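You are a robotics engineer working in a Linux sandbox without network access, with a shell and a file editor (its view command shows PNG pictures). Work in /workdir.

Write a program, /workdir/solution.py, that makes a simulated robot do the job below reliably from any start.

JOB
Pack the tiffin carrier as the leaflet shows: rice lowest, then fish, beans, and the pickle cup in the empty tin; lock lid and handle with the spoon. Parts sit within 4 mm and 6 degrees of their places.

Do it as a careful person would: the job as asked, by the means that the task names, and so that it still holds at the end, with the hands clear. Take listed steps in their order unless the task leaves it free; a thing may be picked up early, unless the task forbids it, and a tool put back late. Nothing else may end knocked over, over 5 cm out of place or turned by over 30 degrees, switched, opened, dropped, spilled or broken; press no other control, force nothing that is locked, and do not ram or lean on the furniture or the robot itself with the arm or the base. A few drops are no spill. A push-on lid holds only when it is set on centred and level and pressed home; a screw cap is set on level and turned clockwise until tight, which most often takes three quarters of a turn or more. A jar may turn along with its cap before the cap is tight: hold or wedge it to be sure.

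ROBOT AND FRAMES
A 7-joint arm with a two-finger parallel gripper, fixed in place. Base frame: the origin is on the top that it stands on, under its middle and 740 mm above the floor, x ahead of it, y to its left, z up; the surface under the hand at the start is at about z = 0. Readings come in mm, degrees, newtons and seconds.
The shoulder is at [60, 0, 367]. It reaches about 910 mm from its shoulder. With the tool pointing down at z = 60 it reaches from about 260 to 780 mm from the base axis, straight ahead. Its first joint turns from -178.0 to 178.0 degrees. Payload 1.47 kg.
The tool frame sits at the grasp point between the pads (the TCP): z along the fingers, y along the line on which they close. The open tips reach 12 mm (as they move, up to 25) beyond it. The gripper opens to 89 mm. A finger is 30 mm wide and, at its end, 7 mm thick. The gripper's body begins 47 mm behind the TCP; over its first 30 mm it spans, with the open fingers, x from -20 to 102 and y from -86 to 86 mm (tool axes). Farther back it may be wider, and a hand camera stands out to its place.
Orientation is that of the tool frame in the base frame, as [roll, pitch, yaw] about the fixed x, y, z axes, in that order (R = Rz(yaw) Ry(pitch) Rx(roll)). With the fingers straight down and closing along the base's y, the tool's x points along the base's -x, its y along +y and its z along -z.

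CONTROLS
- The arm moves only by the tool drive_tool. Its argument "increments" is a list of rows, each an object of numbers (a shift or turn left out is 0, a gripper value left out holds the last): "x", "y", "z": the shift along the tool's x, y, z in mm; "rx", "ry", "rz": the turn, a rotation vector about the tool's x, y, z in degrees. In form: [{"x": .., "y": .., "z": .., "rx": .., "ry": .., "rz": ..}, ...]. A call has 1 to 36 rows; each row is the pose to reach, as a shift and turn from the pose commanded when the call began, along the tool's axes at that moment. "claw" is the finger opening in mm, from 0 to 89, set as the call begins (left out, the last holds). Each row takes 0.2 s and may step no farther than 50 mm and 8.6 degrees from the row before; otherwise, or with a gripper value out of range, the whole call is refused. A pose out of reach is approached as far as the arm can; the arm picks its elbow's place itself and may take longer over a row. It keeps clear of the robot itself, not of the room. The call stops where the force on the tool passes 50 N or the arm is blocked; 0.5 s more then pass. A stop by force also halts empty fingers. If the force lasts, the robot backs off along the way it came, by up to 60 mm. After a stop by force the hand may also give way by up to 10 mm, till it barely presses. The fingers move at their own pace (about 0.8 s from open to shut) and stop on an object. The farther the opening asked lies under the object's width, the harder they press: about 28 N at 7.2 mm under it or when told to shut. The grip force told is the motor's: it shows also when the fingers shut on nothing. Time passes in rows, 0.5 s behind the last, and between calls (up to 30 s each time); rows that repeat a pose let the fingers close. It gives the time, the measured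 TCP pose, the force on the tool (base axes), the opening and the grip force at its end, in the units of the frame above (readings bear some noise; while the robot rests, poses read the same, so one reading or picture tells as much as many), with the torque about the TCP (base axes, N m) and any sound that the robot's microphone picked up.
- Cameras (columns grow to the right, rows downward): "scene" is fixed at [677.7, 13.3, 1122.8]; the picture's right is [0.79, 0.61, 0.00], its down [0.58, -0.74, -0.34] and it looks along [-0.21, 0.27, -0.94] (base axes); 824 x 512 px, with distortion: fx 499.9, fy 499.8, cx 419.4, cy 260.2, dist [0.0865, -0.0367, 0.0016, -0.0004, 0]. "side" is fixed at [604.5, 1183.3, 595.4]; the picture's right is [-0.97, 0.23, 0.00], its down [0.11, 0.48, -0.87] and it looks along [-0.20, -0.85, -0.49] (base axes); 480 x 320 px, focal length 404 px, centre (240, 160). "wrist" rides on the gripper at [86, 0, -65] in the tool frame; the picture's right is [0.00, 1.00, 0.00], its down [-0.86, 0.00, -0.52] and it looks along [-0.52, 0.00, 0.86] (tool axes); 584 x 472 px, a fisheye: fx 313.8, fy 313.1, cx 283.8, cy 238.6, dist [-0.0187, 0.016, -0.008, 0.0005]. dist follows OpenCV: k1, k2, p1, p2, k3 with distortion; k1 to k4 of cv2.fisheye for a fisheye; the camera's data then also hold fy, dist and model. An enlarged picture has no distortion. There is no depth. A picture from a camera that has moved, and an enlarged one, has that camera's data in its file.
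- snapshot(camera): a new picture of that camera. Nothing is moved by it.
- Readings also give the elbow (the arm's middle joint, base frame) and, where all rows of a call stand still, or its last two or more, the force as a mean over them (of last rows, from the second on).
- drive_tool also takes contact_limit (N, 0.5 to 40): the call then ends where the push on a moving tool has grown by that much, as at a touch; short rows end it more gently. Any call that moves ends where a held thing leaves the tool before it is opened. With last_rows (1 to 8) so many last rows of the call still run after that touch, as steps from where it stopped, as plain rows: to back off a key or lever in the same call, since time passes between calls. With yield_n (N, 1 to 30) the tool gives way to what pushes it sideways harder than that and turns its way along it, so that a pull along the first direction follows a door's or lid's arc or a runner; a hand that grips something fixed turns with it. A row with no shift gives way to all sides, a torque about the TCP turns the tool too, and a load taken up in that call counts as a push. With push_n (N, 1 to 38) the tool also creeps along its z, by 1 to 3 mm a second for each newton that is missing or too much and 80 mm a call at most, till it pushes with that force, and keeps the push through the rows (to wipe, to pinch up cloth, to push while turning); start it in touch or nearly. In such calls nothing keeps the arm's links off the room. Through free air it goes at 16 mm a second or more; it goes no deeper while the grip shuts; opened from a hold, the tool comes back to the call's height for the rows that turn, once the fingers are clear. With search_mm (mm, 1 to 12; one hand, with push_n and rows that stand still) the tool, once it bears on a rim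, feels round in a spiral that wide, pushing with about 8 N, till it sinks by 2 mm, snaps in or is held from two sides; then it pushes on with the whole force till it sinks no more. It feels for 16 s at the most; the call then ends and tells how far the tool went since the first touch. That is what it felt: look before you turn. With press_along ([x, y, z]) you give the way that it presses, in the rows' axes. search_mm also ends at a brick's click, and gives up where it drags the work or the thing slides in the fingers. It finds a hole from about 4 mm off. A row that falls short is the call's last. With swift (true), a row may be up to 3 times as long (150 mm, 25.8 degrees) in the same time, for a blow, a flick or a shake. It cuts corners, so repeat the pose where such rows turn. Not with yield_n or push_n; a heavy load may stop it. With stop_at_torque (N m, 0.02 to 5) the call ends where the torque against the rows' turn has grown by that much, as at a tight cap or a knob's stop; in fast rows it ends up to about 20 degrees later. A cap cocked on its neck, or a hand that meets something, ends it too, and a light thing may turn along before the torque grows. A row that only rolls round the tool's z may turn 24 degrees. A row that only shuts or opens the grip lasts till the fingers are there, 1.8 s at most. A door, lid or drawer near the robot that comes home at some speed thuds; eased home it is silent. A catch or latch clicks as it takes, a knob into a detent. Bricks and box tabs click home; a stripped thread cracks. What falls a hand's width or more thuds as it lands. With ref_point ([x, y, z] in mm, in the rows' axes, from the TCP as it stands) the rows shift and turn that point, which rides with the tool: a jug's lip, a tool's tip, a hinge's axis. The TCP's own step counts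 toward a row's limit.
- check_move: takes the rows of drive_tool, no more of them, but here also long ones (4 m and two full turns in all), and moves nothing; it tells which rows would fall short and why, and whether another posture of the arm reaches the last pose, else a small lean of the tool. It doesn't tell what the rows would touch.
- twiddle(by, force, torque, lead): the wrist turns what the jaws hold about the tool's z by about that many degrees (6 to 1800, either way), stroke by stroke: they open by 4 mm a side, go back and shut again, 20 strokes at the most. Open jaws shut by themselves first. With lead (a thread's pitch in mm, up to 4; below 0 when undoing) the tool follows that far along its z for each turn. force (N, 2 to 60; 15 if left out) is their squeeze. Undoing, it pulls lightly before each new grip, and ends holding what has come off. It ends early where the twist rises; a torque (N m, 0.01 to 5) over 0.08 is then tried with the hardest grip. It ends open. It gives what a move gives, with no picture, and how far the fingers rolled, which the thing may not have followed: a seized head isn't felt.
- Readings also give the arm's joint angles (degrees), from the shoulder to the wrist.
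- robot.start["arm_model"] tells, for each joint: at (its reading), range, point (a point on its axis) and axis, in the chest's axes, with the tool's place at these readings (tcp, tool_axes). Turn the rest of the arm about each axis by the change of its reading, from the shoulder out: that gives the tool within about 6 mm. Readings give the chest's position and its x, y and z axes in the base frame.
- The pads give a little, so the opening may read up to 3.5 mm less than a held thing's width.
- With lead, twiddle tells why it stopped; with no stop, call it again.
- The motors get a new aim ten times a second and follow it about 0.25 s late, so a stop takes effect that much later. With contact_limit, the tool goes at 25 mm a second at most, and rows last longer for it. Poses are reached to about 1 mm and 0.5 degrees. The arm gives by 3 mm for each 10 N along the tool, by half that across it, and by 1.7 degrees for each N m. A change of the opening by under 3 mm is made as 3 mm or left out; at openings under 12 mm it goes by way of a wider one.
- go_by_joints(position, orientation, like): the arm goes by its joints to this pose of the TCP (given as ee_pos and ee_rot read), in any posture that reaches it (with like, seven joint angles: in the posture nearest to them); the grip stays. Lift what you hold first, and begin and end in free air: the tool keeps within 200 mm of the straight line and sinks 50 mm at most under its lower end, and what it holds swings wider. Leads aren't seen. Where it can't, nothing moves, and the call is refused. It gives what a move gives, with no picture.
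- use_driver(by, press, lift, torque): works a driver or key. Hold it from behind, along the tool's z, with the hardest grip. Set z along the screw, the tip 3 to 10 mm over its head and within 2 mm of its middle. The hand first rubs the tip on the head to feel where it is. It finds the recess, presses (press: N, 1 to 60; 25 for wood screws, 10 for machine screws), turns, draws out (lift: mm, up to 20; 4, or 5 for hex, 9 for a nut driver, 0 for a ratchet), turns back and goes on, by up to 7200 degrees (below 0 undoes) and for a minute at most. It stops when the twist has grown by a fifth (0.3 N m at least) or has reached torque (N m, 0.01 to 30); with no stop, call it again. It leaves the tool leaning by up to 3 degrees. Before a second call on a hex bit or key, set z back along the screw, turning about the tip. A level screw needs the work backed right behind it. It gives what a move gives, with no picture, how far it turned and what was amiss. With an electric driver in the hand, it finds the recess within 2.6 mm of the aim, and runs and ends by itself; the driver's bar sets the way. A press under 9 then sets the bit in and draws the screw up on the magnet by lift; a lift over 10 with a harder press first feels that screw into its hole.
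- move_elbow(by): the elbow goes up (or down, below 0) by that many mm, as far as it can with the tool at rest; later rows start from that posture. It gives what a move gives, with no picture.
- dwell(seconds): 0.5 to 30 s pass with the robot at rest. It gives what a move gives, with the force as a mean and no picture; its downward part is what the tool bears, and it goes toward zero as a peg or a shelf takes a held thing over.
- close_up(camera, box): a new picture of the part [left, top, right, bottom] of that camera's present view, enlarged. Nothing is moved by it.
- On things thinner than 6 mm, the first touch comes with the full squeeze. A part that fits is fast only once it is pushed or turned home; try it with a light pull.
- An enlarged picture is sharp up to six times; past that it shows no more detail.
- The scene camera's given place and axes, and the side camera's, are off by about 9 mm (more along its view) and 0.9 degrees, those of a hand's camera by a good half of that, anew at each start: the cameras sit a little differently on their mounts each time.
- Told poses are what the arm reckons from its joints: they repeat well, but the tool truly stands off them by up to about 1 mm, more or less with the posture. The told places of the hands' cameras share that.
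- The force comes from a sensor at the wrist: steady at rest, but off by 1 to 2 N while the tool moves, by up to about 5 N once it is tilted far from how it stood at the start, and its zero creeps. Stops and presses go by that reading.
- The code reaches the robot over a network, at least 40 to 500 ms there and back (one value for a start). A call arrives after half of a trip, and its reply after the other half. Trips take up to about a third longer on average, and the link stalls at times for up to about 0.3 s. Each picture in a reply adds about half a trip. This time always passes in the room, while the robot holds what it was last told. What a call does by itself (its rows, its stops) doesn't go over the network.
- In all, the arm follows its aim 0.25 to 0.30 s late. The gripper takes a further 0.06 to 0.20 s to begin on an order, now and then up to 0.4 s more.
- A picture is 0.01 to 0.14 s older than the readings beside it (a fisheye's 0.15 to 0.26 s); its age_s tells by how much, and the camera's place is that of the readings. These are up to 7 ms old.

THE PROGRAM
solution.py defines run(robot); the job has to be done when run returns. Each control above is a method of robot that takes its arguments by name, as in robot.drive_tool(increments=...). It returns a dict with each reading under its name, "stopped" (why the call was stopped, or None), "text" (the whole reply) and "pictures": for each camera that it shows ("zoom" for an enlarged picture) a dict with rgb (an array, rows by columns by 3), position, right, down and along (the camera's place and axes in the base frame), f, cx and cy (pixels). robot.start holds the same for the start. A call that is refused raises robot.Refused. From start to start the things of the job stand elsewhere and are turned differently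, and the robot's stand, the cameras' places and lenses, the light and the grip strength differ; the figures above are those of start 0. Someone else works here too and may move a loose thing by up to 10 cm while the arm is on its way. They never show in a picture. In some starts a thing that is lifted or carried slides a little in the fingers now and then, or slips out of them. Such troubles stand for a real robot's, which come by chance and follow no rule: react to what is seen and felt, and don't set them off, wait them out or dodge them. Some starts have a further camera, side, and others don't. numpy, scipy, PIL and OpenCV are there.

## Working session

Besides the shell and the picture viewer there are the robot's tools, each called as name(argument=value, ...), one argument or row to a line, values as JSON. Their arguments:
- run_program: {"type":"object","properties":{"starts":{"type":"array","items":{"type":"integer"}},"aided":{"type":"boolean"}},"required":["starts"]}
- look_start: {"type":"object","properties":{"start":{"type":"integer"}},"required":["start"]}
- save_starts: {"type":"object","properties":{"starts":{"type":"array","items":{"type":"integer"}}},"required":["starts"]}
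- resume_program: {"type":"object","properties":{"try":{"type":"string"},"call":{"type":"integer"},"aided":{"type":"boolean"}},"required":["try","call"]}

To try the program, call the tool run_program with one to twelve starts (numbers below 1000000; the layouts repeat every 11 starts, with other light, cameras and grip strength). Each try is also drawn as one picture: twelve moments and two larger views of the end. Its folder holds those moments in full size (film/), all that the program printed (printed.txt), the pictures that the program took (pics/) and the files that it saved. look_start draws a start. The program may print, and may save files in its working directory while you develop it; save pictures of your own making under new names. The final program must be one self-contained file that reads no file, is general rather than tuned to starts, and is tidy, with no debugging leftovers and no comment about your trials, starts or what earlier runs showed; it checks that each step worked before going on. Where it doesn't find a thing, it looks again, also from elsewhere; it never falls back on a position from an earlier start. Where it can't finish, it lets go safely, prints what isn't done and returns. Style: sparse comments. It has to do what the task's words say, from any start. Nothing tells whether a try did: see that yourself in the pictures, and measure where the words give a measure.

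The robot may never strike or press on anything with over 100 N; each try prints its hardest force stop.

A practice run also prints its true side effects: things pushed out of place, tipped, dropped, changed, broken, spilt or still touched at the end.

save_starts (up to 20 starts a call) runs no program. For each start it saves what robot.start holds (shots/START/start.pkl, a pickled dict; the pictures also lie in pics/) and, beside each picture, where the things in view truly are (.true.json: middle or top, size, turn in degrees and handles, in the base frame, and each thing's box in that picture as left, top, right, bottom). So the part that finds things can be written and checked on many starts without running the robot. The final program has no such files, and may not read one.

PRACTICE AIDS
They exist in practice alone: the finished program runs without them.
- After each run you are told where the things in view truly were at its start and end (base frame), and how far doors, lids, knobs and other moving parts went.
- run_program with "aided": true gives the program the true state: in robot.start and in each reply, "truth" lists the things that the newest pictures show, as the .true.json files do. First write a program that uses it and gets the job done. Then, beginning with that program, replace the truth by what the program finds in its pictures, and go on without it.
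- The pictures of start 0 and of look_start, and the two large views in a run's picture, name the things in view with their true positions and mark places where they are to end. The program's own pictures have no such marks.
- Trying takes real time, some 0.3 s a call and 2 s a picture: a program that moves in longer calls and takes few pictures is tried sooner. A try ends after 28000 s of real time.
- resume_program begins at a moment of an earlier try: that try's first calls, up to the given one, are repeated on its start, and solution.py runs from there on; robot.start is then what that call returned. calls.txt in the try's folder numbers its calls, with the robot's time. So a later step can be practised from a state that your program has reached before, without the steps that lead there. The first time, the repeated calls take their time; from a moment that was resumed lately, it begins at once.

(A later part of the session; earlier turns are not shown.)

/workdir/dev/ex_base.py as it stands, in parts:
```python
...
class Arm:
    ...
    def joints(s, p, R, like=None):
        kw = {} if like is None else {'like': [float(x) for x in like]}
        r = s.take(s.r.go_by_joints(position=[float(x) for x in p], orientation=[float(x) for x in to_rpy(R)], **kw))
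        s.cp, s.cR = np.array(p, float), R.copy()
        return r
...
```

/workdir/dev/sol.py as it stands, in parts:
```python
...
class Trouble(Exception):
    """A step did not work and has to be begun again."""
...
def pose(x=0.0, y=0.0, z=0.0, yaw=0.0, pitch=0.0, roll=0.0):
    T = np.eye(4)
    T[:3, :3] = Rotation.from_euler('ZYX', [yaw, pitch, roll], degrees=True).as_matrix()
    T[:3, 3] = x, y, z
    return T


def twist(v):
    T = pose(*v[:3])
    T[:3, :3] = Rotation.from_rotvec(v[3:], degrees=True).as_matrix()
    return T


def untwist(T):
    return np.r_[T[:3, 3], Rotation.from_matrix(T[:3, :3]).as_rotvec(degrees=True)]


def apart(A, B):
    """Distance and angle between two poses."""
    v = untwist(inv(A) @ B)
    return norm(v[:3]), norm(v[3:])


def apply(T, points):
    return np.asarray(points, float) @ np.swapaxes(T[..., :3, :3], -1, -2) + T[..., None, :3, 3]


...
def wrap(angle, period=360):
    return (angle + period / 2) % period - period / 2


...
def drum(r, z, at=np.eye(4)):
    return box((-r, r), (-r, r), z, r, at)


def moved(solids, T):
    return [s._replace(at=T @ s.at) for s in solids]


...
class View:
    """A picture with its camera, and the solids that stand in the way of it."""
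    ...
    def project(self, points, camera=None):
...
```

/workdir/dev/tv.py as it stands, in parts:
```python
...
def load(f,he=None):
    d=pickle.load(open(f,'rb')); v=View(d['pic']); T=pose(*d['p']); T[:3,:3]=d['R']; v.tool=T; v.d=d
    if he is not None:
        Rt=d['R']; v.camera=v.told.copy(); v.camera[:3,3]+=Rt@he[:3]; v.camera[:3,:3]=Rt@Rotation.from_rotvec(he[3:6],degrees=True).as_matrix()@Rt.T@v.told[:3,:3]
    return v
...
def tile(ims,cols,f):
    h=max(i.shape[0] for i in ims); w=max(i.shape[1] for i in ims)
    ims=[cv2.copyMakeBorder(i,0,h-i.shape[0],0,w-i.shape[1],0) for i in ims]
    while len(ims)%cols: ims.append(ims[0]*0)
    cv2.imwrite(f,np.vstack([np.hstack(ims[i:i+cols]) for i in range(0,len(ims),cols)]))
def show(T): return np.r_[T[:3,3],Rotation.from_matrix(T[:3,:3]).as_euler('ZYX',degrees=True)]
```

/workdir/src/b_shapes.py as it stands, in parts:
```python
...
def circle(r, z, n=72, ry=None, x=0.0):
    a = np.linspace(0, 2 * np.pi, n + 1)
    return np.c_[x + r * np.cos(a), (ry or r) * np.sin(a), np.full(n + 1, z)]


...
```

View /tmp/m.png

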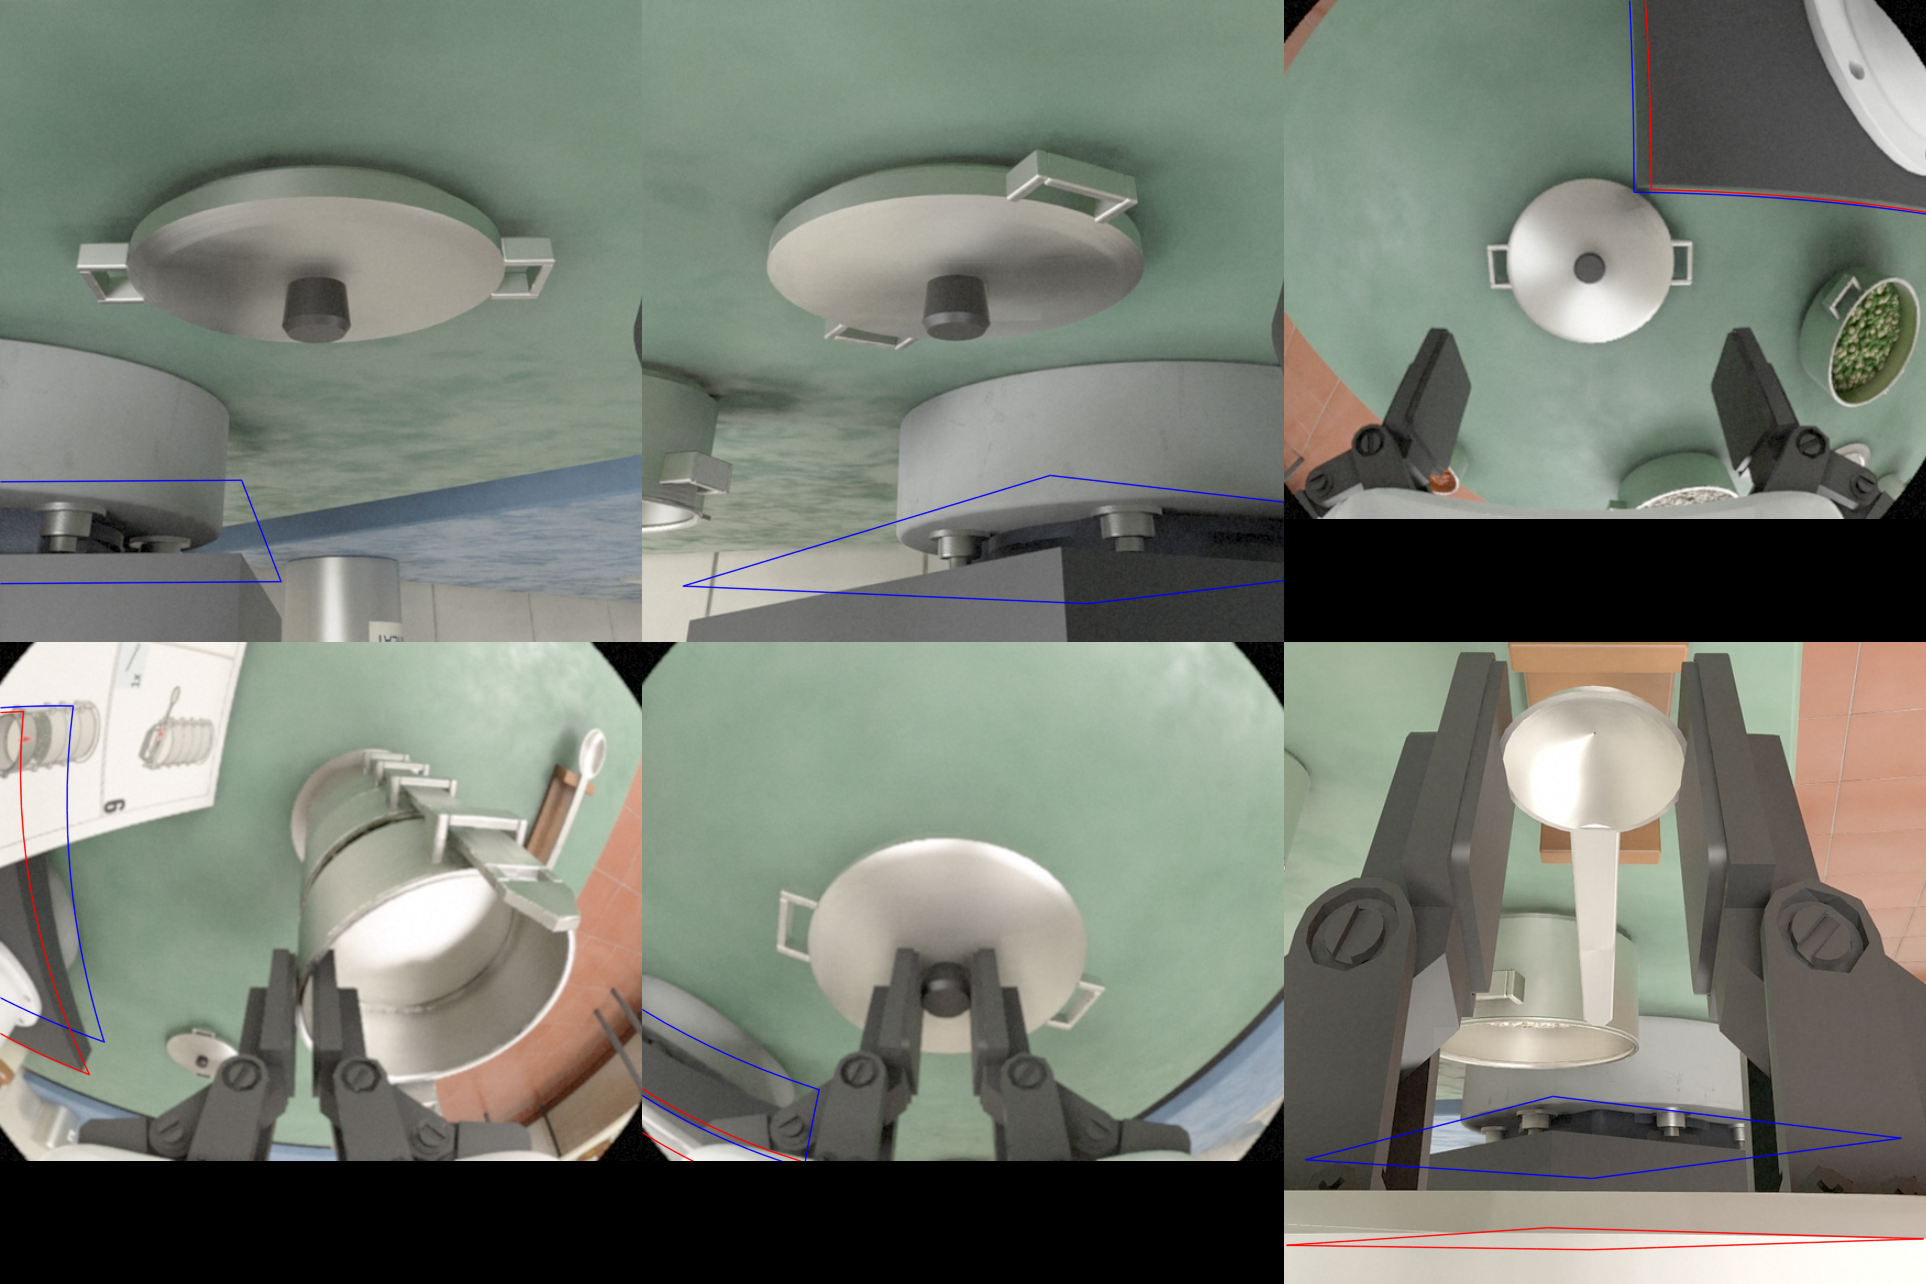

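```bash
cd /workdir && cat > src/e_plan.py <<'E'

# ------------------------------------------------------------------ room for the arm

SHOULDER = np.array([60, 0, 367.0])
UPPER_ARM, FOREARM = 297.7, 351.2
STAND = [box((-140, 140), (-130, 230), (66, 100)), drum(118, (0, 66)), drum(70, (100, 400), pose(60))]
TABLE = [box((-2000, 2000), (-2000, 2000), (-500, 0))]
BLOCKED = 50.0


def fingertip(opening):
    return np.interp(opening, [30, 48, 60, 89], [25, 23, 21, 12])


def hand_balls(opening):
    """The hand as balls (x, y, z, radius) in the tool frame."""
    tip, y = fingertip(opening), opening / 2
    pairs = [(8, y + 4, tip - 7, 7), (-8, y + 4, tip - 7, 7), (6, y + 8, tip - 25, 11), (-6, y + 8, tip - 25, 11),
             (0, y + 16, tip - 50, 19), (0, 42 + 0.6 * y, -50, 20), (0, 25, -72, 27), (0, 14, -105, 36)]
    return np.vstack([pairs, np.multiply(pairs, [1, -1, 1, 1]),
                      [(0, 0, -145, 47), (0, 0, -195, 50), (0, 0, -247, 52), (90, 0, -76, 25), (62, 0, -105, 14)]])


def hand_solids(opening):
    tip, y = fingertip(opening), opening / 2
    side = [box((-16, 16), (y - 0.5, y + 9), (tip - 55, tip + 1)), box((-16, 16), (y, y + 17), (tip - 60, tip - 18)),
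            box((-16, 16), (y + 5, y + 36), (-70, tip - 42)), box((-16, 16), (y + 5, 64 + 0.6 * y), (-70, -30))]
    return side + moved(side, pose(yaw=180)) + [box((-21, 21), (-52, 52), (-150, -46))]


def load_balls(solids):
    grid = np.array(list(product(np.linspace(-1, 1, 5), (-1, 0, 1), (-1, 1))))
    balls = []
    for solid in solids:
        points = grid * solid.half
        if solid.corner == solid.half[0]:
            points = np.vstack([circle(solid.corner, z * solid.half[2], 12) for z in (-1, 1)])
        balls.append(np.c_[apply(solid.at, points), np.ones(len(points))])
    return np.vstack(balls) if balls else np.zeros((0, 4))


def unit(v):
    return v / norm(v, axis=-1, keepdims=True)


def arm_shape(tools):
    """Wrist and elbow with the elbow on top, and how far the arm is from stretched, folded and leaning back."""
    z = tools[:, :3, 2]
    flange = tools[:, :3, 3] - 247 * z
    out = unit((flange - SHOULDER) * [1, 1, 0])
    wrist = flange - 76 * unit(out - z * (out * z).sum(1, keepdims=True))
    span = wrist - SHOULDER
    d = norm(span, axis=1)
    rise = (np.arctan2(span[:, 2], (span * out).sum(1))
            + np.arccos(np.clip((UPPER_ARM ** 2 + d ** 2 - FOREARM ** 2) / (2 * UPPER_ARM * d), -1, 1)))
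    elbow = SHOULDER + UPPER_ARM * (out * np.cos(rise)[:, None] + np.outer(np.sin(rise), [0, 0, 1]))
    return wrist, elbow, np.c_[641 - d, d - 142, 170 + UPPER_ARM * np.cos(rise)]


def polar(T):
    """A tool pose as bearing, radius, height, spin of the wrist, pitch and roll."""
    x, y, z = T[:3, 3] - SHOULDER * [1, 1, 0]
    yaw, pitch, roll = Rotation.from_matrix(T[:3, :3]).as_euler('ZYX', degrees=True)
    bearing = np.degrees(np.arctan2(y, x))
    return np.array([bearing, np.hypot(x, y), z, wrap(yaw - bearing), pitch, wrap(roll - 180)])


def from_polar(q):
    q = np.atleast_2d(q)
    a = np.radians(q[:, 0])
    T = np.tile(np.eye(4), (len(q), 1, 1))
    T[:, :3, :3] = Rotation.from_euler('ZYX', np.c_[q[:, 0] + q[:, 3], q[:, 4], q[:, 5] + 180], degrees=True).as_matrix()
    T[:, :3, 3] = np.c_[SHOULDER[0] + q[:, 1] * np.cos(a), q[:, 1] * np.sin(a), q[:, 2]]
    return T


def progress(knots):
    """Way gone at each knot of a polar path; a degree of turn counts as 3 mm or more."""
    step = np.diff(knots, axis=0)
    shift = norm(np.c_[np.radians(step[:, 0]) * np.maximum(knots[1:, 1], knots[:-1, 1]), step[:, 1:3]], axis=1)
    turn = norm(np.c_[step[:, 0] + step[:, 3], step[:, 4:]], axis=1)
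    return np.r_[0, np.cumsum(np.hypot(shift, 3 * turn) + 1e-6)]


def along(knots, ways):
    return from_polar(np.stack([np.interp(ways, progress(knots), column) for column in knots.T], 1))


class Room:
    """Obstacles, each as (solids, clearance wished for), as met by the hand and its load."""

    def __init__(self, obstacles, opening, load=()):
        self.obstacles = [solids for solids, _ in obstacles]
        self.wish = np.array([wish for _, wish in obstacles] + [25, 40, 100], float)
        self.balls = np.vstack([hand_balls(opening), load_balls(load)])

    def clearance(self, tools):
        wrist, elbow, limits = arm_shape(tools)
        forearm = wrist[:, None] + (elbow - wrist)[:, None] * np.linspace(0, 0.6, 4)[:, None]
        points = np.hstack([apply(tools, self.balls[:, :3]), forearm])
        radii = np.r_[self.balls[:, 3], [52] * 4]
        return np.c_[np.transpose([np.min([(gap(s, points) - radii).min(1) for s in solids], 0)
                                   for solids in self.obstacles]), limits]

    def cramp(self, clearance, least):
        return (np.clip(1 - clearance / self.wish, 0, 2) ** 2 + BLOCKED * (clearance < least)).sum(1)

    def cost(self, *tools):
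        """How awkward the worst of these tool poses is; BLOCKED or more if it can't be taken."""
        spin = max(abs(polar(T)[3]) for T in tools)
        return self.cramp(self.clearance(np.array(tools)), 2).max() + 0.2 * (spin / 180) ** 2 + (spin / 175) ** 12

    def route(self, start, goal):
        """Polar knots of a short and roomy way between two polar poses."""
        least = np.minimum(self.clearance(from_polar([start, goal])).min(0), 4) - 1.5
        if (self.clearance(from_polar(goal)) < -3).any():
            raise Trouble('the place is out of reach')

        def price(knots, limit):
            length = progress(knots)[-1]
            if length >= limit:
                return np.inf, False
            n = int(length / 14) + 3
            cramp = self.cramp(self.clearance(along(knots, np.linspace(0, length, n))), least)
            return length * (1 + 5 * cramp.mean()), cramp.max() < BLOCKED
        best = np.array([start, (2 * start + goal) / 3, (start + 2 * goal) / 3, goal])
        lowest, free = price(best, np.inf)
        for i in range(400):
            if free and (i >= 120 or lowest < 1.1 * progress(best[[0, -1]])[-1]):
                return best
            knots = best.copy()
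            if i % 200 < 50:
                knots[1:3] = start + (goal - start) * np.sort(RANDOM.random((2, 1)) ** [[2], [0.5]], 0)
                knots[1:3, 2] += RANDOM.uniform(0, 160, 2)
            knots[1:3] += RANDOM.normal(size=(2, 6)) * [8, 60, 50, 10, 0, 0] * RANDOM.random((2, 1))
            knots[1:3, 3] = np.clip(knots[1:3, 3], min(start[3], goal[3], -150), max(start[3], goal[3], 150))
            knots[1:3, 4:] = start[4:] + (goal - start)[4:] * [[0.3], [0.7]]
            cost, clear = price(knots, lowest)
            if cost < lowest:
                best, lowest, free = knots, cost, clear
        if not free:
            raise Trouble('no free way')
        return best

E
cat > src/f_arm.py <<'E'

# ------------------------------------------------------------------ the robot

class Arm:
    def __init__(self, robot):
        self.robot = robot
        self.read(robot.start)
        self.lens = View(robot.start['pictures']['wrist'])
        self.mount = inv(self.tool) @ self.lens.told
        self.correction = np.eye(4)

    def read(self, reply):
        self.tool = pose(*reply['ee_pos'], *reply['ee_rot'][::-1])
        self.opening, self.force = reply['grip_width'], np.array(reply['ft_force'], float)
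        self.joints, self.elbow = reply['joint angles'], np.array(reply['elbow'], float)

    def drive(self, path, **options):
        """Runs a row for each pose. False if the robot stopped early."""
        path = list(path)
        while path:
            rows = [untwist(inv(self.tool) @ T) for T in path[:34]]
            rows = rows[:next((i for i, row in enumerate(rows) if norm(row[3:]) > 160), len(rows))]
            aim, path = path[len(rows) - 1], path[len(rows):]
            rows += [] if path else rows[-1:] * 2
            reply = self.robot.drive_tool(
                increments=[dict(zip(('x', 'y', 'z', 'rx', 'ry', 'rz'), row.tolist())) for row in rows], **options)
            self.read(reply)
            if reply['stopped']:
                return False
            shift, turn = apart(self.tool, aim)
            if shift > 9 or turn > 3:
                raise Trouble('the arm fell short')
        return True

    def line(self, goal, step=15, **options):
        shift, turn = apart(self.tool, goal)
        n = int(max(shift / step, turn / min(6, step / 2))) + 1
        way = untwist(inv(self.tool) @ goal)
        return self.drive([self.tool @ twist(way * (i + 1) / n) for i in range(n)], **options)

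    def settle(self, goal, step=15):
        for _ in range(3):
            shift, turn = apart(self.tool, goal)
            if shift < 0.35 and turn < 0.2:
                return
            if not self.line(goal, step):
                raise Trouble('the arm was stopped')

    def travel(self, goal, room):
        start = polar(self.tool)
        start[3] = wrap(start[3] + self.joints[6]) - self.joints[6]
        knots = room.route(start, polar(goal))
        length = progress(knots)[-1]
        ways, speed = [0], 0
        while ways[-1] < length:
            speed = min(speed + 6, 24, 4 + np.sqrt(8 * (length - ways[-1])))
            ways.append(ways[-1] + speed)
        path = along(knots, ways[1:])
        for leg in np.array_split(path, len(path) // 30 + 1):
            if not self.drive(leg):
                raise Trouble('the arm was stopped')
            self.raise_elbow()

    def raise_elbow(self):
        if arm_shape(self.tool[None])[1][0, 2] - self.elbow[2] > 15 and abs(self.joints[6]) < 150:
            self.read(self.robot.move_elbow(by=300))

    def untangle(self):
        """Back to the plain posture; only for an empty hand in free air."""
        bearing, _, _, spin, _, _ = polar(self.tool)
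        if abs(self.joints[2]) > 25 or abs(self.joints[4]) > 60:
            turn = Rotation.from_matrix(self.tool[:3, :3]).as_euler('xyz', degrees=True)
            self.read(self.robot.go_by_joints(position=self.tool[:3, 3].tolist(), orientation=turn.tolist(),
                                              like=[float(bearing), 0, 0, 110, 0, 70, float(-spin)]))

    def grip(self, opening):
        self.read(self.robot.drive_tool(increments=[{}] * 4, claw=float(opening)))

    def preview(self, tool, blockers=()):
        """The hand camera's view from this tool pose, to judge what it would show."""
        view = View(self.lens.picture, blockers=moved([*hand_solids(self.opening), *blockers], tool))
        view.camera = tool @ self.mount @ self.correction
        return view

    def snapshot(self, camera):
        picture = self.robot.snapshot(camera=camera)['pictures'][camera]
        return View(picture, self.correction if camera == 'wrist' else np.eye(4))

    def close_up(self, points, margin, blockers=()):
        """An enlarged picture of these points from the hand camera, with margin mm around them."""
        view = self.preview(self.tool, blockers)
        uv = view.project(np.vstack([points + step for step in margin * np.vstack([np.eye(3), -np.eye(3)])]))
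        low, high = np.clip(uv.min(0), 0, view.size - 60), np.clip(uv.max(0), 0, view.size)
        corners = [*map(int, low), *map(int, np.maximum(high, low + 60))]
        picture = self.robot.close_up(camera='wrist', box=corners)['pictures']['zoom']
        return View(picture, self.correction, view.blockers)

E
```

```text
(no output)
```

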